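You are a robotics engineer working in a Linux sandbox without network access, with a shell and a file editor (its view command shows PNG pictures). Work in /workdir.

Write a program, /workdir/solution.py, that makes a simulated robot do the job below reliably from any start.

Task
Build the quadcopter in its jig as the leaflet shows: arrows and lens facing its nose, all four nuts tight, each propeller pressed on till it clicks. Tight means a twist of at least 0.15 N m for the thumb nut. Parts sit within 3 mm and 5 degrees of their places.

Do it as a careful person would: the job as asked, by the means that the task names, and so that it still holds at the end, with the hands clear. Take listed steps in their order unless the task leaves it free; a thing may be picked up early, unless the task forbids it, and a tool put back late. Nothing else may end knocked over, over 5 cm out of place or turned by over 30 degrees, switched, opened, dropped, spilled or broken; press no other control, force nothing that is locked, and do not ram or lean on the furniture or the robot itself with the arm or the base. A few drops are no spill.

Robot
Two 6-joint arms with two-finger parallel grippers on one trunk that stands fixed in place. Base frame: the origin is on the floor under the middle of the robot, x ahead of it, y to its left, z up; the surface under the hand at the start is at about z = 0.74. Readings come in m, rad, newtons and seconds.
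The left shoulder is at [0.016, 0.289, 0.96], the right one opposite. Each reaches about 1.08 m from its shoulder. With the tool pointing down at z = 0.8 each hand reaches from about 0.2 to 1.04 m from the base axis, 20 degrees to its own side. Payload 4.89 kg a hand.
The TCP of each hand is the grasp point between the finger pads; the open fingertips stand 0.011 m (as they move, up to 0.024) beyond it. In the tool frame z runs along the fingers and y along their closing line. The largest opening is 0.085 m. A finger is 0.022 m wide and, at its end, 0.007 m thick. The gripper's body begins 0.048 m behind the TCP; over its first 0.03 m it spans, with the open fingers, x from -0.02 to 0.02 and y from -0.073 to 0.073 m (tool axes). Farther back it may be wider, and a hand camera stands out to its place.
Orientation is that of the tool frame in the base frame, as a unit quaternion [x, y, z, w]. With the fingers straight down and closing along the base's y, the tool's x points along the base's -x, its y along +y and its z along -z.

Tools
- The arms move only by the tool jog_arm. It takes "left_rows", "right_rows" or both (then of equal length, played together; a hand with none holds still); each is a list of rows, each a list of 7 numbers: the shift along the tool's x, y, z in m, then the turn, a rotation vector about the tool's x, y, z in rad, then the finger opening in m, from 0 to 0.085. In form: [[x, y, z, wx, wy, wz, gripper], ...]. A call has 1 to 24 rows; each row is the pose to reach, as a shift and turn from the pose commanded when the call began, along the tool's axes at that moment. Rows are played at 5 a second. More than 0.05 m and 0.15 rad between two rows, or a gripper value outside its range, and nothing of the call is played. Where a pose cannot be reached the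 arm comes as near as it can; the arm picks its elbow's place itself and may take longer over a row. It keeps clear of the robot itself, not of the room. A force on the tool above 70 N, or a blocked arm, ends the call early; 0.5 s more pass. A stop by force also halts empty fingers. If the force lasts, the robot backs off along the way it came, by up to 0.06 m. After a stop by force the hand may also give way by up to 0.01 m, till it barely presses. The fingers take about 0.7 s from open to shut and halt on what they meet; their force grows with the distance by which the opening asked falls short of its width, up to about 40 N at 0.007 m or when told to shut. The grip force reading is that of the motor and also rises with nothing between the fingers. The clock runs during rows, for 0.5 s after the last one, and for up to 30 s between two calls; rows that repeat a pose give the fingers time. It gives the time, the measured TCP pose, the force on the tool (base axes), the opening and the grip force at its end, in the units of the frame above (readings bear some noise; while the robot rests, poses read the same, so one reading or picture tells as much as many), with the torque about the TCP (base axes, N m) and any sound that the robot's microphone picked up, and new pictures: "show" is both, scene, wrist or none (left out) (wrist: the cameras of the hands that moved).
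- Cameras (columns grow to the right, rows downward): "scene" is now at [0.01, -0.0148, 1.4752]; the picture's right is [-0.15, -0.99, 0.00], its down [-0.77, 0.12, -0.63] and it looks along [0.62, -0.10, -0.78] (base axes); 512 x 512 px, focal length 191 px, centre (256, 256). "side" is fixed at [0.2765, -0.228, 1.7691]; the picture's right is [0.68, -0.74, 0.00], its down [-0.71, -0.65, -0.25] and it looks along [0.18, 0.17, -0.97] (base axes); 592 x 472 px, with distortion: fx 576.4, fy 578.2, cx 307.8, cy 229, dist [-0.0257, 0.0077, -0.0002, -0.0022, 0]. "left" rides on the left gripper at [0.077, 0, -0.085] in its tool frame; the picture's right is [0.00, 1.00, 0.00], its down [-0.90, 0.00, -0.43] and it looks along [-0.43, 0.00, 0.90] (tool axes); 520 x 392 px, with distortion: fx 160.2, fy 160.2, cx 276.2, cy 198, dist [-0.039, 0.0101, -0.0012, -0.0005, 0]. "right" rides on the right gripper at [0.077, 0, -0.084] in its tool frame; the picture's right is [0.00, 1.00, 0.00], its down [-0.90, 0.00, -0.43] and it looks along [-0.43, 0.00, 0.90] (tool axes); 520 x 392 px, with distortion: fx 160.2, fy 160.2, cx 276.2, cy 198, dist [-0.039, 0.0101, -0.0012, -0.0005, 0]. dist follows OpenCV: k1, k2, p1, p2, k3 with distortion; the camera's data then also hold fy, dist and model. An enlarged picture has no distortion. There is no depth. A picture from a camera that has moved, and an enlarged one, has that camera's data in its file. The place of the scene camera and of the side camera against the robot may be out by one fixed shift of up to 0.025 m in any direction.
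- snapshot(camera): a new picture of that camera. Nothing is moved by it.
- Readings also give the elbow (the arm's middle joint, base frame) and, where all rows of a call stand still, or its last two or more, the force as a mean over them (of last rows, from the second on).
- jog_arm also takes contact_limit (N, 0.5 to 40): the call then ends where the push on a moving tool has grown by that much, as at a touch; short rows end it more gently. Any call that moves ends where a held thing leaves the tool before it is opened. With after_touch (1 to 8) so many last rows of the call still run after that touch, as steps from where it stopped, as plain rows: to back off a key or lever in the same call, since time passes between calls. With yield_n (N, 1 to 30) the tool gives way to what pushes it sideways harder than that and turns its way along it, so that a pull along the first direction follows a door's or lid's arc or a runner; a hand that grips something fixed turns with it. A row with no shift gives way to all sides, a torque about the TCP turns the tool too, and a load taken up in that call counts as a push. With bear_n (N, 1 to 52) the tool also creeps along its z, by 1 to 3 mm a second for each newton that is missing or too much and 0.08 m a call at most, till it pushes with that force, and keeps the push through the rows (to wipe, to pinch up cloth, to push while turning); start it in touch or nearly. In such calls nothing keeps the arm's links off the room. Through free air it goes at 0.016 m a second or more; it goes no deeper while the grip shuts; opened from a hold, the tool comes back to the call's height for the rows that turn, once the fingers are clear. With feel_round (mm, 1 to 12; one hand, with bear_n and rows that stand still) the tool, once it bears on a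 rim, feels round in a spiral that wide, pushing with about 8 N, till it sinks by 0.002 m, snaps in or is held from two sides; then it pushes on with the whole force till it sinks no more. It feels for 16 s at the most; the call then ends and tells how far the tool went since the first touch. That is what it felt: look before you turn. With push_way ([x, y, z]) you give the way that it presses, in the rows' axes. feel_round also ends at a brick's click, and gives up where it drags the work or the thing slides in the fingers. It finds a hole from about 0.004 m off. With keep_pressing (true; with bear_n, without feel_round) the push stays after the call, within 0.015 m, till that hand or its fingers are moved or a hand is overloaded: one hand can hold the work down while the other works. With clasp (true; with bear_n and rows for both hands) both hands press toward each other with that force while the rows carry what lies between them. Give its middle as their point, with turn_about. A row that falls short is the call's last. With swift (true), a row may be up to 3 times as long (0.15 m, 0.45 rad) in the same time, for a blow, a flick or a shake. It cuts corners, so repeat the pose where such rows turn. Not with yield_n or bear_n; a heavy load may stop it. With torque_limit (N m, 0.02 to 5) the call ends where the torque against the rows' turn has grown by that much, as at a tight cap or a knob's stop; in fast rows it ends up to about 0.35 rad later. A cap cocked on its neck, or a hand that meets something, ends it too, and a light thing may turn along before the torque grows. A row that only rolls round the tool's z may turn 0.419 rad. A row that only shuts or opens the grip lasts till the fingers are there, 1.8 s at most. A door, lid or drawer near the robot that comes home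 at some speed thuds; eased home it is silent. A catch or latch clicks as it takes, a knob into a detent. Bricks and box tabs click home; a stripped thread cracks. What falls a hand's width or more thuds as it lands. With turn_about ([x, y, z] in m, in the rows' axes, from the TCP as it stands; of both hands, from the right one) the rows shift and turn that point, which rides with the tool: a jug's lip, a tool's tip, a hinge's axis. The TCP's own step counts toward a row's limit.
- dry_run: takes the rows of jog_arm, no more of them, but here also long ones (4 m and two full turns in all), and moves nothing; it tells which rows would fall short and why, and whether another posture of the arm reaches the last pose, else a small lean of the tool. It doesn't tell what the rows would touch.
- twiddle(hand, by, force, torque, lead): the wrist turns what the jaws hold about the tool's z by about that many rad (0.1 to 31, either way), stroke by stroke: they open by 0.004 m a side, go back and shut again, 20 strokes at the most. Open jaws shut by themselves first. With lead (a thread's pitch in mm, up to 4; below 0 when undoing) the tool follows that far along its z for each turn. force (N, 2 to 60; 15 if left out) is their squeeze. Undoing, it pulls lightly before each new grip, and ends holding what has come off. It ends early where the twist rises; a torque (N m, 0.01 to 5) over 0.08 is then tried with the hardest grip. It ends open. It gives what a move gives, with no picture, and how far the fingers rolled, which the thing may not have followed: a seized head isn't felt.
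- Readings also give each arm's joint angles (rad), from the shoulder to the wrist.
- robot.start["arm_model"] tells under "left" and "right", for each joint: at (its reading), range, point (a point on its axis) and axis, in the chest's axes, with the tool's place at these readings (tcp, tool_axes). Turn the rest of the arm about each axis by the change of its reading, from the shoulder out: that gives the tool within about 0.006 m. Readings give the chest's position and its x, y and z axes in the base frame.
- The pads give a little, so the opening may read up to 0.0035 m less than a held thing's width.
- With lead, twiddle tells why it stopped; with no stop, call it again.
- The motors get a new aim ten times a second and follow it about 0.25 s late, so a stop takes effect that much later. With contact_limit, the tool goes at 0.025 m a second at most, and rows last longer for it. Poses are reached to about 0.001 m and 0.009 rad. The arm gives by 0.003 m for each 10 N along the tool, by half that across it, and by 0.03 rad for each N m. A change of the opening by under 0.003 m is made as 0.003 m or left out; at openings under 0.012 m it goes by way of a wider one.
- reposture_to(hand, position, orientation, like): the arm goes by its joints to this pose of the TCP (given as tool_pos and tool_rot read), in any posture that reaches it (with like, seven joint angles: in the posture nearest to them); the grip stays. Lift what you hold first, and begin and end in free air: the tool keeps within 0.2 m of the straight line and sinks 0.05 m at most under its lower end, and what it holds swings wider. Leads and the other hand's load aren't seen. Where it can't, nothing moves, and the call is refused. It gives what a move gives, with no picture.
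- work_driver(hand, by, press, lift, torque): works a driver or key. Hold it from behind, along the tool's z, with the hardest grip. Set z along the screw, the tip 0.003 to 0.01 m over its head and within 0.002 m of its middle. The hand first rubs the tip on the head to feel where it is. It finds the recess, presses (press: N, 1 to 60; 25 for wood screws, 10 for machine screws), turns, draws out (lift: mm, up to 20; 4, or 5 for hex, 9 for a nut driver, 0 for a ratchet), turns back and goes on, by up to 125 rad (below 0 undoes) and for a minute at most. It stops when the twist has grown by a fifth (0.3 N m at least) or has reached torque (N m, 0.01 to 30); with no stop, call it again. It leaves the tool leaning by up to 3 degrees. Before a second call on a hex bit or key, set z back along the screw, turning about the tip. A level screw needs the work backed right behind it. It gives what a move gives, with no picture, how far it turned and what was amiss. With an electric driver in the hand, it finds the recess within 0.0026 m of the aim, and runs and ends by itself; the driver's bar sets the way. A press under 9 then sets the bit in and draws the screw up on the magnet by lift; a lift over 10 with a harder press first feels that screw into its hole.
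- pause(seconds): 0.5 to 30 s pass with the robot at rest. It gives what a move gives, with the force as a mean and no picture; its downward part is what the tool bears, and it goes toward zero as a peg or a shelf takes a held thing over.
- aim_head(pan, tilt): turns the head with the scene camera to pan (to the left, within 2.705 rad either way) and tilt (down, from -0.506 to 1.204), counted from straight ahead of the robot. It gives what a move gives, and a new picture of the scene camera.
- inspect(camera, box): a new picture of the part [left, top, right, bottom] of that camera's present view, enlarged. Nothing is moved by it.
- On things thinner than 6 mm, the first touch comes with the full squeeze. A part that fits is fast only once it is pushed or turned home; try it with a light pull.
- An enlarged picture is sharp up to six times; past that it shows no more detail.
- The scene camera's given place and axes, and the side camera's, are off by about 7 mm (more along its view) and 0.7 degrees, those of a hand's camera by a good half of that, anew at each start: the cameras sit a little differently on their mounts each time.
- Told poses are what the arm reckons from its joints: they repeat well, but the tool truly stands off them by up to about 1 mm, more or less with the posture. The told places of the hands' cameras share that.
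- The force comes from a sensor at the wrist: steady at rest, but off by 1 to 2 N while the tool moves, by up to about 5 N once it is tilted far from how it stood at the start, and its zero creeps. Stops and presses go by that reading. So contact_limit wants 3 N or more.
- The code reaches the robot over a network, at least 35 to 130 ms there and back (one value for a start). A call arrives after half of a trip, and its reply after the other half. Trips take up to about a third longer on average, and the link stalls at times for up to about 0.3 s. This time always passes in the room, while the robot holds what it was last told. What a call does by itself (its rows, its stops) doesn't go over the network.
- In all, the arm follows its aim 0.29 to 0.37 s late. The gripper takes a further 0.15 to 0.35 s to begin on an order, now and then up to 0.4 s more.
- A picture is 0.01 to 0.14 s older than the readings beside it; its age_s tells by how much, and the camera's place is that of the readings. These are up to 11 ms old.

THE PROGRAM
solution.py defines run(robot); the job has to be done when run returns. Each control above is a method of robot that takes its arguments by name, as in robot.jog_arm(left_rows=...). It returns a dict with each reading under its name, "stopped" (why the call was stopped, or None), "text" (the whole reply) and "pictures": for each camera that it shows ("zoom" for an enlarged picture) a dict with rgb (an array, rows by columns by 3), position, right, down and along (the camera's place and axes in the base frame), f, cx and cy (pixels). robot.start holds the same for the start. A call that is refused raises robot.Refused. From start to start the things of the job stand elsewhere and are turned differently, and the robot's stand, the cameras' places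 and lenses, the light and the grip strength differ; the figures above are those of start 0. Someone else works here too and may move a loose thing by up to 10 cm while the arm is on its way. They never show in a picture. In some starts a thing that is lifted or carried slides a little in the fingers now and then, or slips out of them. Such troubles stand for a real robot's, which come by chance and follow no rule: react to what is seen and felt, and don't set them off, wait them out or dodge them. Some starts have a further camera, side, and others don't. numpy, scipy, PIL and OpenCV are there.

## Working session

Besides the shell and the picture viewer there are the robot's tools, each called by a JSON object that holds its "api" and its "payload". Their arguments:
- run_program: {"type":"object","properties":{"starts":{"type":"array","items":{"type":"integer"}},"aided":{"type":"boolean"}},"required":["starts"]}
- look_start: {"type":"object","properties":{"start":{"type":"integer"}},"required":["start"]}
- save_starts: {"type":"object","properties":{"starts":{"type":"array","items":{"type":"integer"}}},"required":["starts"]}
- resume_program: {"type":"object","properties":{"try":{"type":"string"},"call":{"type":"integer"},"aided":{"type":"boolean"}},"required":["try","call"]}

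Start 0 reads:
time_s: 0.0
left_tool_pos: [0.5485, 0.1149, 1.0936]
left_tool_rot: [0.0, 1.0, 0.0, 0.0]
left_force: [0.0, 0.0, 0.0]
left_torque: [0.0, 0.0, 0.0]
left_gripper_width: 0.0851
left_gripper_force: 0.0
left_joint angles: [0.323, 0.166, 0.0, 1.515, 1.682, 1.571, 0.323]
left_elbow: [0.125, 0.3909, 1.3791]
right_tool_pos: [0.6122, -0.4088, 1.0276]
right_tool_rot: [0.0, 1.0, 0.002, -0.001]
right_force: [0.0, 0.0, 0.0]
right_torque: [0.0, 0.0, 0.0]
right_gripper_width: 0.0851
right_gripper_force: 0.1
right_joint angles: [-0.227, 0.141, 0.0, 1.716, 1.855, 1.567, -0.225]
right_elbow: [0.1201, -0.4269, 1.3809]
chest position: [-0.0001, 0.0, 0.9602]
chest axes: [[1.0, 0.0, 0.0], [0.0, 1.0, 0.0], [0.0, 0.0, 1.0]]
head pan, tilt: [-0.154, 0.888]
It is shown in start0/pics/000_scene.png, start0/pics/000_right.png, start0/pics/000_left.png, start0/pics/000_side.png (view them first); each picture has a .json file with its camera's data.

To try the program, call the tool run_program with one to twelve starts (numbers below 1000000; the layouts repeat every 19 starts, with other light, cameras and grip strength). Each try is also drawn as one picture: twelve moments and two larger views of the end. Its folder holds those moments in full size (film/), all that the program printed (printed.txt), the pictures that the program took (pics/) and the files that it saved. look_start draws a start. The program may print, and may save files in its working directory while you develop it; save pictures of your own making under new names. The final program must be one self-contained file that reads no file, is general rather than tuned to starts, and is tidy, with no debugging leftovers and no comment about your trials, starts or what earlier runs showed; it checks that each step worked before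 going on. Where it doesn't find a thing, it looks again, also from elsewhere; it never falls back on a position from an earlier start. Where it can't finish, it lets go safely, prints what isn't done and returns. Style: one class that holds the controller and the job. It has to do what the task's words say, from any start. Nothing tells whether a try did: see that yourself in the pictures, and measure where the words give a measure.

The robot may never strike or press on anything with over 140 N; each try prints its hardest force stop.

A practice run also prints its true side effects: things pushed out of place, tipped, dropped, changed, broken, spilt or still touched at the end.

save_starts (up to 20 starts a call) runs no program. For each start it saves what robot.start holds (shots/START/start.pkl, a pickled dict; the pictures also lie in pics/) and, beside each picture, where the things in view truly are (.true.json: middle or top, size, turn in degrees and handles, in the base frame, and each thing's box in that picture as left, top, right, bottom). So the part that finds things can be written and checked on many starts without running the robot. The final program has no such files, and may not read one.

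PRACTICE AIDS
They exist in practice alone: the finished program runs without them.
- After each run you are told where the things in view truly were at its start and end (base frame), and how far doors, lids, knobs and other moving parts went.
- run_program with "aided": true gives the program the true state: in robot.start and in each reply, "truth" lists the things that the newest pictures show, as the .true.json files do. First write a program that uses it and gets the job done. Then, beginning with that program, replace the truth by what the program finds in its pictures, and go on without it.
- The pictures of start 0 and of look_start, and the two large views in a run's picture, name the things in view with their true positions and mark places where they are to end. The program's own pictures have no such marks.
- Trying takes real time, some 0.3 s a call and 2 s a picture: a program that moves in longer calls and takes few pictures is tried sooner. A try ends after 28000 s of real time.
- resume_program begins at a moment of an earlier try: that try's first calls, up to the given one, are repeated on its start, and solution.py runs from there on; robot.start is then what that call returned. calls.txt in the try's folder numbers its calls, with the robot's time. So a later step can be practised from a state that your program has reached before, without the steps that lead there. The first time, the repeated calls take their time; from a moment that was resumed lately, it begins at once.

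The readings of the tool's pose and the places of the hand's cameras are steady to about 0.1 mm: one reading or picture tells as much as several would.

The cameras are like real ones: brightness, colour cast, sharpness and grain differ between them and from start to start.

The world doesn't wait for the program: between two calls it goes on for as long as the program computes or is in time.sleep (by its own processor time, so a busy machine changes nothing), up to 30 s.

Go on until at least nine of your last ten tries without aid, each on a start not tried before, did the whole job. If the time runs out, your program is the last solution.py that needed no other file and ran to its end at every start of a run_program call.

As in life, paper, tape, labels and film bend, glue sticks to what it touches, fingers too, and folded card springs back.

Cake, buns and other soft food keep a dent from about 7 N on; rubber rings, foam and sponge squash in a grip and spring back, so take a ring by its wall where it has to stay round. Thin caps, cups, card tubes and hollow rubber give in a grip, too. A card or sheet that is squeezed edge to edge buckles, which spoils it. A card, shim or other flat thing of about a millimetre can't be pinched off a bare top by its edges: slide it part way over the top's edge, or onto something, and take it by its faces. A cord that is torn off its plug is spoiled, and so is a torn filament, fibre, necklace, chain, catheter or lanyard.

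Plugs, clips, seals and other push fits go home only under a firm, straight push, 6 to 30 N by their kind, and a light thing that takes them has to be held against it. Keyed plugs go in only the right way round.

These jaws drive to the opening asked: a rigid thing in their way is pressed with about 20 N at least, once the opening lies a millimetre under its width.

```bash
cd /workdir && ls -laR . | head -50 && cat start0/pics/*.json
```

```text
.:
total 16
drwxr-xr-x  4 agent agent 4096 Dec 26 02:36 .
drwxr-xr-x 22 root  root  4096 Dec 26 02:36 ..
drwxr-xr-x  2 agent agent 4096 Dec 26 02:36 pics
drwxr-xr-x  3 agent agent 4096 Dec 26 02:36 start0

./pics:
total 8
drwxr-xr-x 2 agent agent 4096 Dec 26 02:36 .
drwxr-xr-x 4 agent agent 4096 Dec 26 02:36 ..

./start0:
total 12
drwxr-xr-x 3 agent agent 4096 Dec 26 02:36 .
drwxr-xr-x 4 agent agent 4096 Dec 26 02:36 ..
drwxr-xr-x 2 agent agent 4096 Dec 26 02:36 pics

./start0/pics:
total 1528
drwxr-xr-x 2 agent agent   4096 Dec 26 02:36 .
drwxr-xr-x 3 agent agent   4096 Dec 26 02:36 ..
-rw-r--r-- 1 agent agent    274 Jan  1  1970 000_left.json
-rw-r--r-- 1 agent agent 305856 Jan  1  1970 000_left.png
-rw-r--r-- 1 agent agent    271 Jan  1  1970 000_right.json
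-rw-r--r-- 1 agent agent 338483 Jan  1  1970 000_right.png
-rw-r--r-- 1 agent agent    198 Jan  1  1970 000_scene.json
-rw-r--r-- 1 agent agent 414326 Jan  1  1970 000_scene.png
-rw-r--r-- 1 agent agent    276 Jan  1  1970 000_side.json
-rw-r--r-- 1 agent agent 471269 Jan  1  1970 000_side.png
{"position": [0.4719, 0.1152, 1.1784], "right": [-0.0001, 1.0, 0.001], "down": [0.9026, -0.0003, 0.4306], "along": [0.4306, 0.0009, -0.9026], "f": 160.2, "cx": 276.2, "cy": 198.0, "fy": 160.2, "dist": [-0.039, 0.0101, -0.0012, -0.0005, 0], "model": "radial", "age_s": 0.052}{"position": [0.5354, -0.4089, 1.1139], "right": [0.0007, 1.0, 0.0044], "down": [0.9029, -0.0025, 0.43], "along": [0.43, 0.0037, -0.9029], "f": 160.2, "cx": 276.2, "cy": 198.0, "fy": 160.2, "dist": [-0.039, 0.0101, -0.0012, -0.0005, 0], "model": "radial", "age_s": 0.039}{"position": [0.01, -0.0148, 1.4752], "right": [-0.1526, -0.9883, 0.0], "down": [-0.7667, 0.1184, -0.6311], "along": [0.6237, -0.0963, -0.7757], "f": 191.4, "cx": 256.0, "cy": 256.0, "age_s": 0.044}{"position": [0.2765, -0.228, 1.7691], "right": [0.6754, -0.7374, 0.0], "down": [-0.7138, -0.6538, -0.2508], "along": [0.185, 0.1694, -0.968], "f": 576.4, "cx": 307.8, "cy": 229.0, "fy": 578.2, "dist": [-0.0257, 0.0077, -0.0002, -0.0022, 0], "model": "radial", "age_s": 0.021}
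```

View /workdir/start0/pics/000_scene.png

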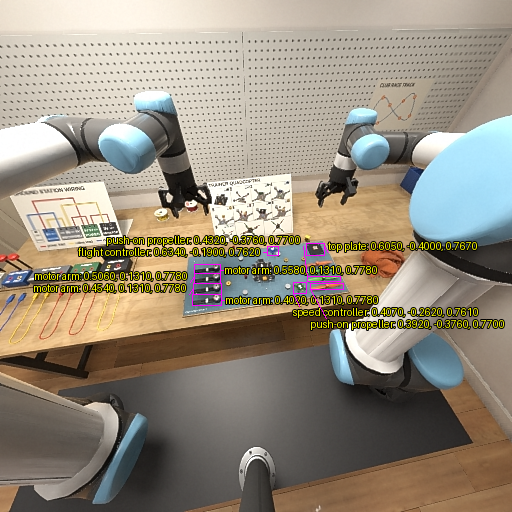

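View /workdir/start0/pics/000_right.png

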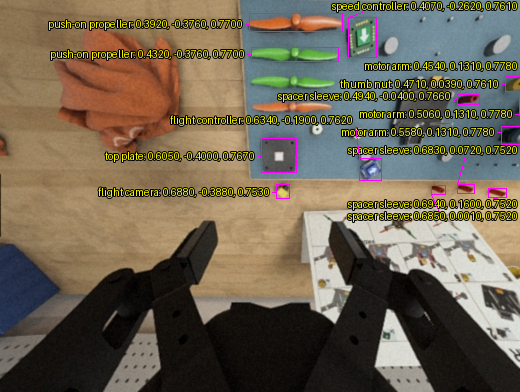

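View /workdir/start0/pics/000_left.png

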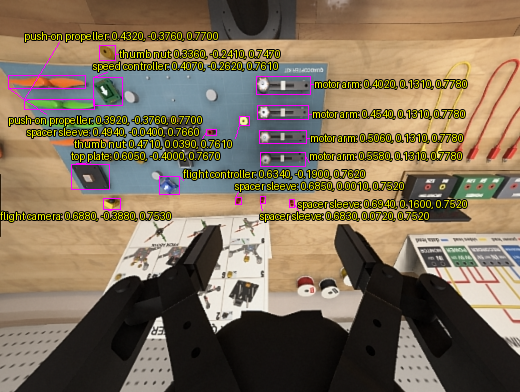

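View /workdir/start0/pics/000_side.png

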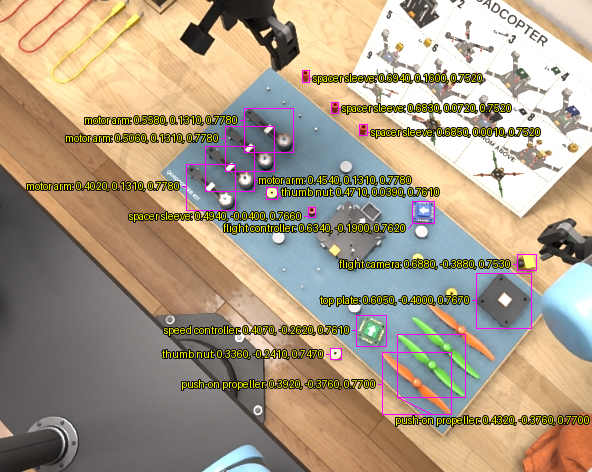

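{"api": "save_starts", "payload": {"starts": [0,1,2,3,4,5,6,7,8,9,10,11,12,13,14,15,16,17,18]}}

```text
shots/0: start.pkl, pics/000_scene.true.json, pics/000_right.true.json, pics/000_left.true.json, pics/000_side.true.json
shots/1: start.pkl, pics/000_scene.true.json, pics/000_right.true.json, pics/000_left.true.json, pics/000_side.true.json
shots/2: start.pkl, pics/000_scene.true.json, pics/000_right.true.json, pics/000_left.true.json, pics/000_side.true.json
shots/3: start.pkl, pics/000_scene.true.json, pics/000_right.true.json, pics/000_left.true.json, pics/000_side.true.json
shots/4: start.pkl, pics/000_scene.true.json, pics/000_right.true.json, pics/000_left.true.json, pics/000_side.true.json
shots/5: start.pkl, pics/000_scene.true.json, pics/000_right.true.json, pics/000_left.true.json, pics/000_side.true.json
shots/6: start.pkl, pics/000_scene.true.json, pics/000_right.true.json, pics/000_left.true.json, pics/000_side.true.json
shots/7: start.pkl, pics/000_scene.true.json, pics/000_right.true.json, pics/000_left.true.json, pics/000_side.true.json
shots/8: start.pkl, pics/000_scene.true.json, pics/000_right.true.json, pics/000_left.true.json, pics/000_side.true.json
shots/9: start.pkl, pics/000_scene.true.json, pics/000_right.true.json, pics/000_left.true.json, pics/000_side.true.json
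shots/10: start.pkl, pics/000_scene.true.json, pics/000_right.true.json, pics/000_left.true.json, pics/000_side.true.json
shots/11: start.pkl, pics/000_scene.true.json, pics/000_right.true.json, pics/000_left.true.json, pics/000_side.true.json
shots/12: start.pkl, pics/000_scene.true.json, pics/000_right.true.json, pics/000_left.true.json, pics/000_side.true.json
shots/13: start.pkl, pics/000_scene.true.json, pics/000_right.true.json, pics/000_left.true.json, pics/000_side.true.json
shots/14: start.pkl, pics/000_scene.true.json, pics/000_right.true.json, pics/000_left.true.json, pics/000_side.true.json
shots/15: start.pkl, pics/000_scene.true.json, pics/000_right.true.json, pics/000_left.true.json, pics/000_side.true.json
shots/16: start.pkl, pics/000_scene.true.json, pics/000_right.true.json, pics/000_left.true.json, pics/000_side.true.json
shots/17: start.pkl, pics/000_scene.true.json, pics/000_right.true.json, pics/000_left.true.json, pics/000_side.true.json
shots/18: start.pkl, pics/000_scene.true.json, pics/000_right.true.json, pics/000_left.true.json, pics/000_side.true.json
```

```bash
cd /workdir && ls -R shots | head -60; nproc; free -g; python3 -c "import cv2,scipy,numpy,PIL,sys;print(cv2.__version__,scipy.__version__,numpy.__version__,PIL.__version__,sys.version)"; pip list 2>/dev/null
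```

```text
shots:
0
1
10
11
12
13
14
15
16
17
18
2
3
4
5
6
7
8
9

shots/0:
pics
start.pkl

shots/0/pics:
000_left.json
000_left.png
000_left.true.json
000_right.json
000_right.png
000_right.true.json
000_scene.json
000_scene.png
000_scene.true.json
000_side.json
000_side.png
000_side.true.json

shots/1:
pics
start.pkl

shots/1/pics:
000_left.json
000_left.png
000_left.true.json
000_right.json
000_right.png
000_right.true.json
000_scene.json
000_scene.png
000_scene.true.json
000_side.json
000_side.png
000_side.true.json

shots/10:
pics
start.pkl
2
               total        used        free      shared  buff/cache   available
Mem:               3           0           3           0           0           3
Swap:              0           0           0
4.12.0 1.16.1 2.3.5 12.3.0 3.13.15 (main, Aug  5 2026, 12:25:43) [GCC 15.3.0]
```

```bash
cd /workdir && cat shots/0/pics/000_side.true.json; echo; cat shots/0/pics/000_scene.true.json | head -c 3000; echo; python3 -c "
import pickle
d=pickle.load(open('shots/0/start.pkl','rb'))
for k,v in d.items():
    if k=='pictures':
        for c,p in v.items(): print(c,{a:(b if a!='rgb' else b.shape) for a,b in p.items()})
    else: print(k,':',v)
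"
```

```text
{"time_s": 0.0, "things": [{"name": "motor arm", "centre": [0.402, 0.131, 0.778], "size": [0.115, 0.03, 0.033], "yaw": -90.0, "tilt": 0, "foot_top_z": [0.762, 0.795], "box": [186, 164, 235, 210]}, {"name": "spacer sleeve", "centre": [0.494, -0.04, 0.766], "size": [0.013, 0.013, 0.025], "yaw": 149.0, "tilt": 0, "foot_top_z": [0.754, 0.779], "box": [308, 207, 315, 217]}, {"name": "motor arm", "centre": [0.454, 0.131, 0.778], "size": [0.115, 0.03, 0.033], "yaw": -90.0, "tilt": 0, "foot_top_z": [0.762, 0.795], "box": [205, 146, 254, 191]}, {"name": "spacer sleeve", "centre": [0.694, 0.16, 0.752], "size": [0.013, 0.013, 0.025], "yaw": -63.0, "tilt": 0, "foot_top_z": [0.74, 0.765], "box": [302, 70, 309, 82]}, {"name": "motor arm", "centre": [0.506, 0.131, 0.778], "size": [0.115, 0.03, 0.033], "yaw": -90.0, "tilt": 0, "foot_top_z": [0.762, 0.795], "box": [225, 126, 274, 171]}, {"name": "spacer sleeve", "centre": [0.685, 0.001, 0.752], "size": [0.013, 0.013, 0.025], "yaw": -56.0, "tilt": 0, "foot_top_z": [0.74, 0.765], "box": [359, 124, 367, 135]}, {"name": "motor arm", "centre": [0.558, 0.131, 0.778], "size": [0.115, 0.03, 0.033], "yaw": -90.0, "tilt": 0, "foot_top_z": [0.762, 0.795], "box": [244, 108, 293, 152]}, {"name": "spacer sleeve", "centre": [0.683, 0.072, 0.752], "size": [0.013, 0.013, 0.025], "yaw": 150.0, "tilt": 0, "foot_top_z": [0.74, 0.765], "box": [331, 102, 338, 113]}, {"name": "speed controller", "centre": [0.407, -0.262, 0.761], "size": [0.041, 0.041, 0.015], "yaw": -73.0, "tilt": 0, "foot_top_z": [0.754, 0.769], "box": [356, 315, 386, 346]}, {"name": "flight controller", "centre": [0.634, -0.19, 0.762], "size": [0.038, 0.038, 0.017], "yaw": 38.0, "tilt": 0, "foot_top_z": [0.754, 0.771], "box": [412, 201, 434, 223]}, {"name": "flight camera", "centre":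 [0.688, -0.388, 0.753], "size": [0.024, 0.027, 0.026], "yaw": 52.0, "tilt": 0, "foot_top_z": [0.74, 0.766], "box": [517, 254, 536, 270]}, {"name": "top plate", "centre": [0.605, -0.4, 0.767], "size": [0.072, 0.072, 0.011], "yaw": -90.0, "tilt": 0, "foot_top_z": [0.762, 0.773], "box": [476, 273, 531, 328]}, {"name": "thumb nut", "centre": [0.336, -0.241, 0.747], "size": [0.02, 0.02, 0.014], "yaw": -122.0, "tilt": 0, "foot_top_z": [0.74, 0.754], "box": [330, 348, 341, 359]}, {"name": "push-on propeller", "centre": [0.392, -0.376, 0.77], "size": [0.151, 0.016, 0.016], "yaw": -90.0, "tilt": 0, "foot_top_z": [0.762, 0.778], "box": [382, 352, 451, 414]}, {"name": "thumb nut", "centre": [0.471, 0.039, 0.761], "size": [0.02, 0.02, 0.014], "yaw": -77.0, "tilt": 0, "foot_top_z": [0.754, 0.768], "box": [266, 187, 277, 199]}, {"name": "push-on propeller", "centre": [0.432, -0.376, 0.77], "size": [0.151, 0.016, 0.016], "yaw": -90.0, "tilt": 0, "foot_top_z": [0.762, 0.778], "box": [397, 334, 465, 397]}]}
{"time_s": 0.0, "things": [{"name": "motor arm", "centre": [0.402, 0.131, 0.778], "size": [0.115, 0.03, 0.033], "yaw": -90.0, "tilt": 0, "foot_top_z": [0.762, 0.795], "box": [192, 294, 221, 305]}, {"name": "spacer sleeve", "centre": [0.494, -0.04, 0.766], "size": [0.013, 0.013, 0.025], "yaw": 149.0, "tilt": 0, "foot_top_z": [0.754, 0.779]}, {"name": "motor arm", "centre": [0.454, 0.131, 0.778], "size": [0.115, 0.03, 0.033], "yaw": -90.0, "tilt": 0, "foot_top_z": [0.762, 0.795], "box": [193, 283, 221, 294]}, {"name": "spacer sleeve", "centre": [0.694, 0.16, 0.752], "size": [0.013, 0.013, 0.025], "yaw": -63.0, "tilt": 0, "foot_top_z": [0.74, 0.765]}, {"name": "motor arm", "centre": [0.506, 0.131, 0.778], "size": [0.115, 0.03, 0.033], "yaw": -90.0, "tilt": 0, "foot_top_z": [0.762, 0.795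], "box": [194, 273, 220, 283]}, {"name": "spacer sleeve", "centre": [0.685, 0.001, 0.752], "size": [0.013, 0.013, 0.025], "yaw": -56.0, "tilt": 0, "foot_top_z": [0.74, 0.765]}, {"name": "motor arm", "centre": [0.558, 0.131, 0.778], "size": [0.115, 0.03, 0.033], "yaw": -90.0, "tilt": 0, "foot_top_z": [0.762, 0.795], "box": [194, 264, 220, 273]}, {"name": "spacer sleeve", "centre": [0.683, 0.072, 0.752], "size": [0.013, 0.013, 0.025], "yaw": 150.0, "tilt": 0, "foot_top_z": [0.74, 0.765]}, {"name": "speed controller", "centre": [0.407, -0.262, 0.761], "size": [0.041, 0.041, 0.015], "yaw": -73.0, "tilt": 0, "foot_top_z": [0.754, 0.769], "box": [293, 282, 306, 293]}, {"name": "flight controller", "centre": [0.634, -0.19, 0.762], "size": [0.038, 0.038, 0.017], "yaw": 38.0, "tilt": 0, "foot_top_z": [0.754, 0.771], "box": [267, 246, 278, 255]}, {"name": "flight camera", "centre": [0.688, -0.388, 0.753], "size": [0.024, 0.027, 0.026], "yaw": 52.0, "tilt": 0, "foot_top_z": [0.74, 0.766]}, {"name": "top plate", "centre": [0.605, -0.4, 0.767], "size": [0.072, 0.072, 0.011], "yaw": -90.0, "tilt": 0, "foot_top_z": [0.762, 0.773], "box": [306, 243, 324, 255]}, {"name": "thumb nut", "centre": [0.336, -0.241, 0.747], "size": [0.02, 0.02, 0.014], "yaw": -122.0, "tilt": 0, "foot_top_z": [0.74, 0.754]}, {"name": "push-on propeller", "centre": [0.392, -0.376, 0.77], "size": [0.151, 0.016, 0.016], "yaw": -90.0, "tilt": 0, "foot_top_z": [0.762, 0.778], "box": [310, 283, 343, 289]}, {"name": "thumb nut", "centre": [0.471, 0.039, 0.761], "size": [0.02, 0.02, 0.014], "yaw": -77.0, "tilt": 0, "foot_top_z": [0.754, 0.768]}, {"name": "push-on propeller", "centre": [0.432, -0.376, 0.77], "size": [0.151, 0.016, 0.016], "yaw": -90.0, "tilt": 0, "foot_top_z": [0.762, 0.778], "box": [307, 276, 340, 281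]}]}
stopped : None
text : time_s: 0.0
left_tool_pos: [0.5485, 0.1149, 1.0936]
left_tool_rot: [0.0, 1.0, 0.0, 0.0]
left_force: [0.0, 0.0, 0.0]
left_torque: [0.0, 0.0, 0.0]
left_gripper_width: 0.0851
left_gripper_force: 0.0
left_joint angles: [0.323, 0.166, 0.0, 1.515, 1.682, 1.571, 0.323]
left_elbow: [0.125, 0.3909, 1.3791]
right_tool_pos: [0.6122, -0.4088, 1.0276]
right_tool_rot: [0.0, 1.0, 0.002, -0.001]
right_force: [0.0, 0.0, 0.0]
right_torque: [0.0, 0.0, 0.0]
right_gripper_width: 0.0851
right_gripper_force: 0.1
right_joint angles: [-0.227, 0.141, 0.0, 1.716, 1.855, 1.567, -0.225]
right_elbow: [0.1201, -0.4269, 1.3809]
chest position: [-0.0001, 0.0, 0.9602]
chest axes: [[1.0, 0.0, 0.0], [0.0, 1.0, 0.0], [0.0, 0.0, 1.0]]
head pan, tilt: [-0.154, 0.888]
time_s : 0.0
left_tool_pos : [0.5485, 0.1149, 1.0936]
left_tool_rot : [0.0, 1.0, 0.0, 0.0]
left_force : [0.0, 0.0, 0.0]
left_torque : [0.0, 0.0, 0.0]
left_gripper_width : 0.0851
left_gripper_force : 0.0
left_joint angles : [0.323, 0.166, 0.0, 1.515, 1.682, 1.571, 0.323]
left_elbow : [0.125, 0.3909, 1.3791]
right_tool_pos : [0.6122, -0.4088, 1.0276]
right_tool_rot : [0.0, 1.0, 0.002, -0.001]
right_force : [0.0, 0.0, 0.0]
right_torque : [0.0, 0.0, 0.0]
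right_gripper_width : 0.0851
right_gripper_force : 0.1
right_joint angles : [-0.227, 0.141, 0.0, 1.716, 1.855, 1.567, -0.225]
right_elbow : [0.1201, -0.4269, 1.3809]
chest position : [-0.0001, 0.0, 0.9602]
chest axes : [[1.0, 0.0, 0.0], [0.0, 1.0, 0.0], [0.0, 0.0, 1.0]]
head pan, tilt : [-0.154, 0.888]
scene {'position': array([ 0.01  , -0.0148,  1.4752]), 'right': array([-0.1526, -0.9883,  0.    ]), 'down': array([-0.7667,  0.1184, -0.6311]), 'along': array([ 0.6237, -0.0963, -0.7757]), 'f': 191.4, 'cx': 256.0, 'cy': 256.0, 'age_s': 0.044, 'rgb': (512, 512, 3)}
right {'position': array([ 0.5354, -0.4089,  1.1139]), 'right': array([7.0e-04, 1.0e+00, 4.4e-03]), 'down': array([ 0.9029, -0.0025,  0.43  ]), 'along': array([ 0.43  ,  0.0037, -0.9029]), 'f': 160.2, 'cx': 276.2, 'cy': 198.0, 'fy': 160.2, 'dist': array([-0.039 ,  0.0101, -0.0012, -0.0005,  0.    ]), 'model': 'radial', 'age_s': 0.039, 'rgb': (392, 520, 3)}
left {'position': array([0.4719, 0.1152, 1.1784]), 'right': array([-1.e-04,  1.e+00,  1.e-03]), 'down': array([ 9.026e-01, -3.000e-04,  4.306e-01]), 'along': array([ 4.306e-01,  9.000e-04, -9.026e-01]), 'f': 160.2, 'cx': 276.2, 'cy': 198.0, 'fy': 160.2, 'dist': array([-0.039 ,  0.0101, -0.0012, -0.0005,  0.    ]), 'model': 'radial', 'age_s': 0.052, 'rgb': (392, 520, 3)}
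side {'position': array([ 0.2765, -0.228 ,  1.7691]), 'right': array([ 0.6754, -0.7374,  0.    ]), 'down': array([-0.7138, -0.6538, -0.2508]), 'along': array([ 0.185 ,  0.1694, -0.968 ]), 'f': 576.4, 'cx': 307.8, 'cy': 229.0, 'fy': 578.2, 'dist': array([-0.0257,  0.0077, -0.0002, -0.0022,  0.    ]), 'model': 'radial', 'age_s': 0.021, 'rgb': (472, 592, 3)}
arm_model : {'left': {'at': [0.32306, 0.16668, 0.0, 1.51512, 1.6818, 1.5701, 0.32289], 'range': [[-2.96706, 2.96706], [-1.65806, 1.95477], [0.0, 0.0], [0.03491, 2.86234], [-1.15192, 4.76475], [-2.96706, 2.96706], [-3.05433, 3.05433]], 'point': [[0.06, 0.42, 0.0], [0.0162, 0.2891, 0.0], [0.0162, 0.2891, 0.0], [0.1246, 0.391, 0.4191], [0.4941, 0.2673, 0.3757], [0.4538, 0.1469, 0.3757], [0.5486, 0.1151, 0.2757]], 'axis': [[0.0, 0.0, -1.0], [0.3174, 0.9483, 0.0], [0.0, 0.0, 0.0], [0.3174, 0.9483, 0.0], [-0.3174, -0.9483, 0.0], [0.9483, -0.3174, 0.0], [0.0002, 0.0006, 1.0]], 'slides': [False, False, False, False, False, False, False], 'tcp': [0.5485, 0.115, 0.1336], 'tool_axes': [[-1.0, 0.0002, 0.0002], [0.0002, 1.0, -0.0006], [-0.0002, -0.0006, -1.0]]}, 'right': {'at': [-0.22602, 0.14207, 0.0, 1.71548, 1.85598, 1.56818, -0.22515], 'range': [[-2.96706, 2.96706], [-1.65806, 1.95477], [0.0, 0.0], [0.03491, 2.86234], [-1.15192, 4.76475], [-2.96706, 2.96706], [-3.05433, 3.05433]], 'point': [[0.06, -0.42, 0.0], [0.0909, -0.2855, 0.0], [0.0909, -0.2855, 0.0], [0.1202, -0.4267, 0.4207], [0.4867, -0.5109, 0.3099], [0.5151, -0.3872, 0.3099], [0.6125, -0.4093, 0.2097]], 'axis': [[0.0, 0.0, 1.0], [0.2241, 0.9746, 0.0], [0.0, 0.0, 0.0], [0.2241, 0.9746, 0.0], [-0.2241, -0.9746, 0.0], [-0.9746, 0.2241, 0.0016], [-0.0009, 0.0029, -1.0]], 'slides': [False, False, False, False, False, False, False], 'tcp': [0.6123, -0.4089, 0.0677], 'tool_axes':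 [[-1.0, 0.0008, 0.0009], [0.0008, 1.0, 0.0029], [-0.0009, 0.0029, -1.0]]}}
```

```bash
cd /workdir && cat > solution.py <<'EOF'
import numpy as np, pickle
def run(robot):
    r = robot.inspect(camera="scene", box=[205,170,295,245])
    print(r["text"])
    r = robot.inspect(camera="scene", box=[180,230,360,320])
    r = robot.inspect(camera="side", box=[350,0,592,220])
    r = robot.inspect(camera="side", box=[290,170,410,290])
    r = robot.inspect(camera="left", box=[100,210,280,360])
    r = robot.inspect(camera="left", box=[120,90,220,190])
    print({k:(v if k!='rgb' else v.shape) for k,v in r["pictures"]["zoom"].items()})
    print(dir(robot))
    print(robot.start.get("truth"))
EOF
python3 - <<'EOF'
import json,glob
for s in range(19):
    names={}
    for f in glob.glob(f'/workdir/shots/{s}/pics/*.true.json'):
        for t in json.load(open(f))['things']:
            names[(t['name'],tuple(t['centre']))]=t
    print('---',s,len(names))
    if s<4:
      for k in sorted(names): print(k,names[k]['yaw'],names[k]['size'],names[k]['foot_top_z'],{a:b for a,b in names[k].items() if a not in('name','centre','size','yaw','foot_top_z','box')})
EOF
```

```text
--- 0 16
('flight camera', (0.688, -0.388, 0.753)) 52.0 [0.024, 0.027, 0.026] [0.74, 0.766] {'tilt': 0}
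('flight controller', (0.634, -0.19, 0.762)) 38.0 [0.038, 0.038, 0.017] [0.754, 0.771] {'tilt': 0}
('motor arm', (0.402, 0.131, 0.778)) -90.0 [0.115, 0.03, 0.033] [0.762, 0.795] {'tilt': 0}
('motor arm', (0.454, 0.131, 0.778)) -90.0 [0.115, 0.03, 0.033] [0.762, 0.795] {'tilt': 0}
('motor arm', (0.506, 0.131, 0.778)) -90.0 [0.115, 0.03, 0.033] [0.762, 0.795] {'tilt': 0}
('motor arm', (0.558, 0.131, 0.778)) -90.0 [0.115, 0.03, 0.033] [0.762, 0.795] {'tilt': 0}
('push-on propeller', (0.392, -0.376, 0.77)) -90.0 [0.151, 0.016, 0.016] [0.762, 0.778] {'tilt': 0}
('push-on propeller', (0.432, -0.376, 0.77)) -90.0 [0.151, 0.016, 0.016] [0.762, 0.778] {'tilt': 0}
('spacer sleeve', (0.494, -0.04, 0.766)) 149.0 [0.013, 0.013, 0.025] [0.754, 0.779] {'tilt': 0}
('spacer sleeve', (0.683, 0.072, 0.752)) 150.0 [0.013, 0.013, 0.025] [0.74, 0.765] {'tilt': 0}
('spacer sleeve', (0.685, 0.001, 0.752)) -56.0 [0.013, 0.013, 0.025] [0.74, 0.765] {'tilt': 0}
('spacer sleeve', (0.694, 0.16, 0.752)) -63.0 [0.013, 0.013, 0.025] [0.74, 0.765] {'tilt': 0}
('speed controller', (0.407, -0.262, 0.761)) -73.0 [0.041, 0.041, 0.015] [0.754, 0.769] {'tilt': 0}
('thumb nut', (0.336, -0.241, 0.747)) -122.0 [0.02, 0.02, 0.014] [0.74, 0.754] {'tilt': 0}
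('thumb nut', (0.471, 0.039, 0.761)) -77.0 [0.02, 0.02, 0.014] [0.754, 0.768] {'tilt': 0}
('top plate', (0.605, -0.4, 0.767)) -90.0 [0.072, 0.072, 0.011] [0.762, 0.773] {'tilt': 0}
--- 1 16
('flight camera', (0.672, 0.056, 0.753)) -58.0 [0.024, 0.027, 0.026] [0.74, 0.766] {'tilt': 180}
('flight controller', (0.607, -0.074, 0.762)) -77.0 [0.038, 0.038, 0.017] [0.754, 0.771] {'tilt': 0}
('motor arm', (0.352, 0.231, 0.778)) -90.0 [0.115, 0.03, 0.033] [0.762, 0.795] {'tilt': 0}
('motor arm', (0.404, 0.231, 0.778)) -90.0 [0.115, 0.03, 0.033] [0.762, 0.795] {'tilt': 0}
('motor arm', (0.456, 0.231, 0.778)) -90.0 [0.115, 0.03, 0.033] [0.762, 0.795] {'tilt': 0}
('motor arm', (0.508, 0.231, 0.778)) -90.0 [0.115, 0.03, 0.033] [0.762, 0.795] {'tilt': 0}
('push-on propeller', (0.342, -0.276, 0.77)) -90.0 [0.151, 0.016, 0.016] [0.762, 0.778] {'tilt': 0}
('push-on propeller', (0.382, -0.276, 0.77)) -90.0 [0.151, 0.016, 0.016] [0.762, 0.778] {'tilt': 0}
('spacer sleeve', (0.292, 0.239, 0.752)) 44.0 [0.013, 0.013, 0.025] [0.74, 0.765] {'tilt': 0}
('spacer sleeve', (0.553, -0.012, 0.766)) -45.0 [0.013, 0.013, 0.025] [0.754, 0.779] {'tilt': 0}
('spacer sleeve', (0.59, 0.144, 0.766)) -21.0 [0.013, 0.013, 0.025] [0.754, 0.779] {'tilt': 0}
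('spacer sleeve', (0.605, -0.141, 0.766)) -69.0 [0.013, 0.013, 0.025] [0.754, 0.779] {'tilt': 0}
('speed controller', (0.531, -0.395, 0.754)) -138.0 [0.041, 0.041, 0.015] [0.739, 0.769] {'tilt': 16}
('thumb nut', (0.29, -0.279, 0.75)) -89.0 [0.02, 0.02, 0.014] [0.737, 0.762] {'tilt': 90}
('thumb nut', (0.379, 0.031, 0.761)) 135.0 [0.02, 0.02, 0.014] [0.754, 0.768] {'tilt': 0}
('top plate', (0.555, -0.3, 0.767)) -90.0 [0.072, 0.072, 0.011] [0.762, 0.773] {'tilt': 0}
--- 2 16
('flight camera', (0.624, 0.065, 0.767)) 75.0 [0.024, 0.027, 0.026] [0.754, 0.78] {'tilt': 0}
('flight controller', (0.676, -0.115, 0.756)) 140.0 [0.038, 0.038, 0.017] [0.739, 0.773] {'tilt': 19}
('motor arm', (0.402, 0.281, 0.778)) -90.0 [0.115, 0.03, 0.033] [0.762, 0.795] {'tilt': 0}
('motor arm', (0.454, 0.281, 0.778)) -90.0 [0.115, 0.03, 0.033] [0.762, 0.795] {'tilt': 0}
('motor arm', (0.506, 0.281, 0.778)) -90.0 [0.115, 0.03, 0.033] [0.762, 0.795] {'tilt': 0}
('motor arm', (0.558, 0.281, 0.778)) -90.0 [0.115, 0.03, 0.033] [0.762, 0.795] {'tilt': 0}
('push-on propeller', (0.392, -0.226, 0.77)) -90.0 [0.151, 0.016, 0.016] [0.762, 0.778] {'tilt': 0}
('push-on propeller', (0.432, -0.226, 0.77)) -90.0 [0.151, 0.016, 0.016] [0.762, 0.778] {'tilt': 0}
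('spacer sleeve', (0.587, 0.404, 0.752)) -112.0 [0.013, 0.013, 0.025] [0.74, 0.765] {'tilt': 0}
('spacer sleeve', (0.66, 0.192, 0.766)) -152.0 [0.013, 0.013, 0.025] [0.754, 0.779] {'tilt': 0}
('spacer sleeve', (0.676, 0.031, 0.752)) 56.0 [0.013, 0.013, 0.025] [0.74, 0.765] {'tilt': 0}
('spacer sleeve', (0.685, 0.268, 0.752)) -88.0 [0.013, 0.013, 0.025] [0.74, 0.765] {'tilt': 0}
('speed controller', (0.567, -0.066, 0.761)) -146.0 [0.041, 0.041, 0.015] [0.754, 0.769] {'tilt': 0}
('thumb nut', (0.339, -0.09, 0.747)) 75.0 [0.02, 0.02, 0.014] [0.74, 0.754] {'tilt': 0}
('thumb nut', (0.357, 0.336, 0.761)) 150.0 [0.02, 0.02, 0.014] [0.754, 0.768] {'tilt': 0}
('top plate', (0.605, -0.25, 0.767)) -90.0 [0.072, 0.072, 0.011] [0.762, 0.773] {'tilt': 0}
--- 3 16
('flight camera', (0.604, 0.059, 0.767)) -153.0 [0.024, 0.027, 0.026] [0.754, 0.78] {'tilt': 0}
('flight controller', (0.697, -0.356, 0.748)) -119.0 [0.038, 0.038, 0.017] [0.74, 0.757] {'tilt': 0}
('motor arm', (0.402, 0.181, 0.778)) -90.0 [0.115, 0.03, 0.033] [0.762, 0.795] {'tilt': 0}
('motor arm', (0.454, 0.181, 0.778)) -90.0 [0.115, 0.03, 0.033] [0.762, 0.795] {'tilt': 0}
('motor arm', (0.506, 0.181, 0.778)) -90.0 [0.115, 0.03, 0.033] [0.762, 0.795] {'tilt': 0}
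('motor arm', (0.558, 0.181, 0.778)) -90.0 [0.115, 0.03, 0.033] [0.762, 0.795] {'tilt': 0}
('push-on propeller', (0.392, -0.326, 0.77)) -90.0 [0.151, 0.016, 0.016] [0.762, 0.778] {'tilt': 0}
('push-on propeller', (0.432, -0.326, 0.77)) -90.0 [0.151, 0.016, 0.016] [0.762, 0.778] {'tilt': 0}
('spacer sleeve', (0.563, 0.287, 0.752)) -28.0 [0.013, 0.013, 0.025] [0.74, 0.765] {'tilt': 0}
('spacer sleeve', (0.6, -0.109, 0.766)) -83.0 [0.013, 0.013, 0.025] [0.754, 0.779] {'tilt': 0}
('spacer sleeve', (0.674, -0.173, 0.752)) 62.0 [0.013, 0.013, 0.025] [0.74, 0.765] {'tilt': 0}
('spacer sleeve', (0.683, 0.201, 0.746)) -97.0 [0.013, 0.013, 0.025] [0.738, 0.754] {'tilt': 90}
('speed controller', (0.582, -0.27, 0.761)) -92.0 [0.041, 0.041, 0.015] [0.754, 0.769] {'tilt': 0}
('thumb nut', (0.372, -0.176, 0.761)) -38.0 [0.02, 0.02, 0.014] [0.754, 0.768] {'tilt': 0}
('thumb nut', (0.437, -0.181, 0.761)) 73.0 [0.02, 0.02, 0.014] [0.754, 0.768] {'tilt': 0}
('top plate', (0.605, -0.35, 0.767)) -90.0 [0.072, 0.072, 0.011] [0.762, 0.773] {'tilt': 0}
--- 4 16
--- 5 16
--- 6 16
--- 7 16
--- 8 16
--- 9 16
--- 10 16
--- 11 16
--- 12 16
--- 13 16
--- 14 16
--- 15 16
--- 16 16
--- 17 16
--- 18 16
```

{"api": "run_program", "payload": {"starts": [0], "aided": true}}

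```text
start 0: the program ran to its end; ended at 1 s after 6 calls; force stops 0; side effects: none; picture: runs/002_start0/film.png
truly, at the start (base frame, m): motor arm middle [0.402, 0.131, 0.778], turned -90.0 degrees; spacer sleeve middle [0.494, -0.04, 0.766], turned 149.0 degrees; motor arm middle [0.454, 0.131, 0.778], turned -90.0 degrees; spacer sleeve middle [0.694, 0.16, 0.752], turned -63.0 degrees; motor arm middle [0.506, 0.131, 0.778], turned -90.0 degrees; spacer sleeve middle [0.685, 0.001, 0.752], turned -56.0 degrees; motor arm middle [0.558, 0.131, 0.778], turned -90.0 degrees; spacer sleeve middle [0.683, 0.072, 0.752], turned 150.0 degrees; speed controller middle [0.407, -0.262, 0.761], turned -73.0 degrees; flight controller middle [0.634, -0.19, 0.762], turned 38.0 degrees; flight camera middle [0.688, -0.388, 0.753], turned 52.0 degrees; top plate middle [0.605, -0.4, 0.767], turned -90.0 degrees; thumb nut middle [0.336, -0.241, 0.747], turned -122.0 degrees; push-on propeller middle [0.392, -0.376, 0.77], turned -90.0 degrees; thumb nut middle [0.471, 0.039, 0.761], turned -77.0 degrees; push-on propeller middle [0.432, -0.376, 0.77], turned -90.0 degrees
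truly, at the end (base frame, m): motor arm middle [0.402, 0.131, 0.778], turned -90.0 degrees; spacer sleeve middle [0.494, -0.04, 0.766], turned 149.0 degrees; motor arm middle [0.454, 0.131, 0.778], turned -90.0 degrees; spacer sleeve middle [0.694, 0.16, 0.752], turned -63.0 degrees; motor arm middle [0.506, 0.131, 0.778], turned -90.0 degrees; spacer sleeve middle [0.685, 0.001, 0.752], turned -56.0 degrees; motor arm middle [0.558, 0.131, 0.778], turned -90.0 degrees; spacer sleeve middle [0.683, 0.072, 0.752], turned 150.0 degrees; speed controller middle [0.407, -0.262, 0.761], turned -73.0 degrees; flight controller middle [0.634, -0.19, 0.762], turned 38.0 degrees; flight camera middle [0.688, -0.388, 0.753], turned 52.0 degrees; top plate middle [0.605, -0.4, 0.767], turned -90.0 degrees; thumb nut middle [0.336, -0.241, 0.747], turned -122.0 degrees; push-on propeller middle [0.392, -0.376, 0.77], turned -90.0 degrees; thumb nut middle [0.471, 0.039, 0.761], turned -77.0 degrees; push-on propeller middle [0.432, -0.376, 0.77], turned -90.0 degrees
__ne__', '__new__', '__reduce__', '__reduce_ex__', '__repr__', '__setattr__', '__sizeof__', '__static_attributes__', '__str__', '__subclasshook__', '__weakref__', '_answer', '_n', 'start']
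[{'name': 'motor arm', 'centre': [0.402, 0.131, 0.778], 'size': [0.115, 0.03, 0.033], 'yaw': -90.0, 'tilt': 0, 'foot_top_z': [0.762, 0.795]}, {'name': 'spacer sleeve', 'centre': [0.494, -0.04, 0.766], 'size': [0.013, 0.013, 0.025], 'yaw': 149.0, 'tilt': 0, 'foot_top_z': [0.754, 0.779]}, {'name': 'motor arm', 'centre': [0.454, 0.131, 0.778], 'size': [0.115, 0.03, 0.033], 'yaw': -90.0, 'tilt': 0, 'foot_top_z': [0.762, 0.795]}, {'name': 'spacer sleeve', 'centre': [0.694, 0.16, 0.752], 'size': [0.013, 0.013, 0.025], 'yaw': -63.0, 'tilt': 0, 'foot_top_z': [0.74, 0.765]}, {'name': 'motor arm', 'centre': [0.506, 0.131, 0.778], 'size': [0.115, 0.03, 0.033], 'yaw': -90.0, 'tilt': 0, 'foot_top_z': [0.762, 0.795]}, {'name': 'spacer sleeve', 'centre': [0.685, 0.001, 0.752], 'size': [0.013, 0.013, 0.025], 'yaw': -56.0, 'tilt': 0, 'foot_top_z': [0.74, 0.765]}, {'name': 'motor arm', 'centre': [0.558, 0.131, 0.778], 'size': [0.115, 0.03, 0.033], 'yaw': -90.0, 'tilt': 0, 'foot_top_z': [0.762, 0.795]}, {'name': 'spacer sleeve', 'centre': [0.683, 0.072, 0.752], 'size': [0.013, 0.013, 0.025], 'yaw': 150.0, 'tilt': 0, 'foot_top_z': [0.74, 0.765]}, {'name': 'speed controller', 'centre': [0.407, -0.262, 0.761], 'size': [0.041, 0.041, 0.015], 'yaw': -73.0, 'tilt': 0, 'foot_top_z': [0.754, 0.769]}, {'name': 'flight controller', 'centre': [0.634, -0.19, 0.762], 'size': [0.038, 0.038, 0.017], 'yaw': 38.0, 'tilt': 0, 'foot_top_z': [0.754, 0.771]}, {'name': 'flight camera', 'centre': [0.688, -0.388, 0.753], 'size': [0.024, 0.027, 0.026], 'yaw': 52.0, 'tilt': 0, 'foot_top_z': [0.74, 0.766]}, {'name': 'top plate', 'centre': [0.605, -0.4, 0.767], 'size': [0.072, 0.072, 0.011], 'yaw': -90.0, 'tilt': 0, 'foot_top_z': [0.762, 0.773]}, {'name': 'thumb nut', 'centre': [0.336, -0.241, 0.747], 'size': [0.02,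 0.02, 0.014], 'yaw': -122.0, 'tilt': 0, 'foot_top_z': [0.74, 0.754]}, {'name': 'push-on propeller', 'centre': [0.392, -0.376, 0.77], 'size': [0.151, 0.016, 0.016], 'yaw': -90.0, 'tilt': 0, 'foot_top_z': [0.762, 0.778]}, {'name': 'thumb nut', 'centre': [0.471, 0.039, 0.761], 'size': [0.02, 0.02, 0.014], 'yaw': -77.0, 'tilt': 0, 'foot_top_z': [0.754, 0.768]}, {'name': 'push-on propeller', 'centre': [0.432, -0.376, 0.77], 'size': [0.151, 0.016, 0.016], 'yaw': -90.0, 'tilt': 0, 'foot_top_z': [0.762, 0.778]}]
```

```bash
cd /workdir && ls -R runs/002_start0; cat runs/002_start0/calls.txt; head -c 2500 runs/002_start0/printed.txt
```

```text
runs/002_start0:
calls.txt
film
film.png
pics
printed.txt
solution.py

runs/002_start0/film:
00_0s.png
01_0s.png
02_0s.png
03_0s.png
04_0s.png
05_0s.png
06_1s.png
07_1s.png
08_1s.png
09_1s.png
10_1s.png
11_1s.png

runs/002_start0/pics:
000_left.json
000_left.png
000_right.json
000_right.png
000_scene.json
000_scene.png
000_side.json
000_side.png
001_zoom.json
001_zoom.png
002_zoom.json
002_zoom.png
003_zoom.json
003_zoom.png
004_zoom.json
004_zoom.png
005_zoom.json
005_zoom.png
006_zoom.json
006_zoom.png
1 0.1 s inspect
2 0.2 s inspect
3 0.3 s inspect
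4 0.4 s inspect
5 0.5 s inspect
6 0.7 s inspect
5.69 times; it has an f, cx and cy of its own
{'position': array([0.4719, 0.1151, 1.1783]), 'right': array([-1.e-04,  1.e+00,  9.e-04]), 'down': array([ 9.026e-01, -3.000e-04,  4.307e-01]), 'along': array([ 4.307e-01,  9.000e-04, -9.026e-01]), 'f': 606.8, 'cx': 672.6, 'cy': 421.8, 'age_s': 0.024, 'rgb': (392, 520, 3)}
['Refused', '__class__', '__delattr__', '__dict__', '__dir__', '__doc__', '__eq__', '__firstlineno__', '__format__', '__ge__', '__getattr__', '__getattribute__', '__getstate__', '__gt__', '__hash__', '__init__', '__init_subclass__', '__le__', '__lt__', '__module__', '__ne__', '__new__', '__reduce__', '__reduce_ex__', '__repr__', '__setattr__', '__sizeof__', '__static_attributes__', '__str__', '__subclasshook__', '__weakref__', '_answer', '_n', 'start']
[{'name': 'motor arm', 'centre': [0.402, 0.131, 0.778], 'size': [0.115, 0.03, 0.033], 'yaw': -90.0, 'tilt': 0, 'foot_top_z': [0.762, 0.795]}, {'name': 'spacer sleeve', 'centre': [0.494, -0.04, 0.766], 'size': [0.013, 0.013, 0.025], 'yaw': 149.0, 'tilt': 0, 'foot_top_z': [0.754, 0.779]}, {'name': 'motor arm', 'centre': [0.454, 0.131, 0.778], 'size': [0.115, 0.03, 0.033], 'yaw': -90.0, 'tilt': 0, 'foot_top_z': [0.762, 0.795]}, {'name': 'spacer sleeve', 'centre': [0.694, 0.16, 0.752], 'size': [0.013, 0.013, 0.025], 'yaw': -63.0, 'tilt': 0, 'foot_top_z': [0.74, 0.765]}, {'name': 'motor arm', 'centre': [0.506, 0.131, 0.778], 'size': [0.115, 0.03, 0.033], 'yaw': -90.0, 'tilt': 0, 'foot_top_z': [0.762, 0.795]}, {'name': 'spacer sleeve', 'centre': [0.685, 0.001, 0.752], 'size': [0.013, 0.013, 0.025], 'yaw': -56.0, 'tilt': 0, 'foot_top_z': [0.74, 0.765]}, {'name': 'motor arm', 'centre': [0.558, 0.131, 0.778], 'size': [0.115, 0.03, 0.033], 'yaw': -90.0, 'tilt': 0, 'foot_top_z':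 [0.762, 0.795]}, {'name': 'spacer sleeve', 'centre': [0.683, 0.072, 0.752], 'size': [0.013, 0.013, 0.025], 'yaw': 150.0, 'tilt': 0, 'foot_top_z': [0.74, 0.765]}, {'name': 'speed controller', 'centre': [0.407, -0.262, 0.761], 'size': [0.041, 0.041, 0.015], 'yaw': -73.0, 'tilt': 0, 'foot_top_z': [0.754, 0.769]}, {'name': 'flight controller', 'centre': [0.634, -0.19, 0.762], 'size': [0.038, 0.038, 0.017], 'yaw': 38.0, 'tilt': 0, 'foot_top_z': [0.754, 0.771]}, {'name': 'flight camera', 'centre': [0.688, -0.388, 0.753], 'size': [0.024, 0.027, 0.026], 'yaw': 52.0, 'tilt': 0, 'foot_top_z': [0.74, 0.766]}, {'name': 'top plate', 'centre': [0.605, -0.4, 0.767], 'size': [0.072, 0.072, 0.011], 'yaw': -90.0, 'tilt': 0, 'foot_top_z': [0.762, 0.
```

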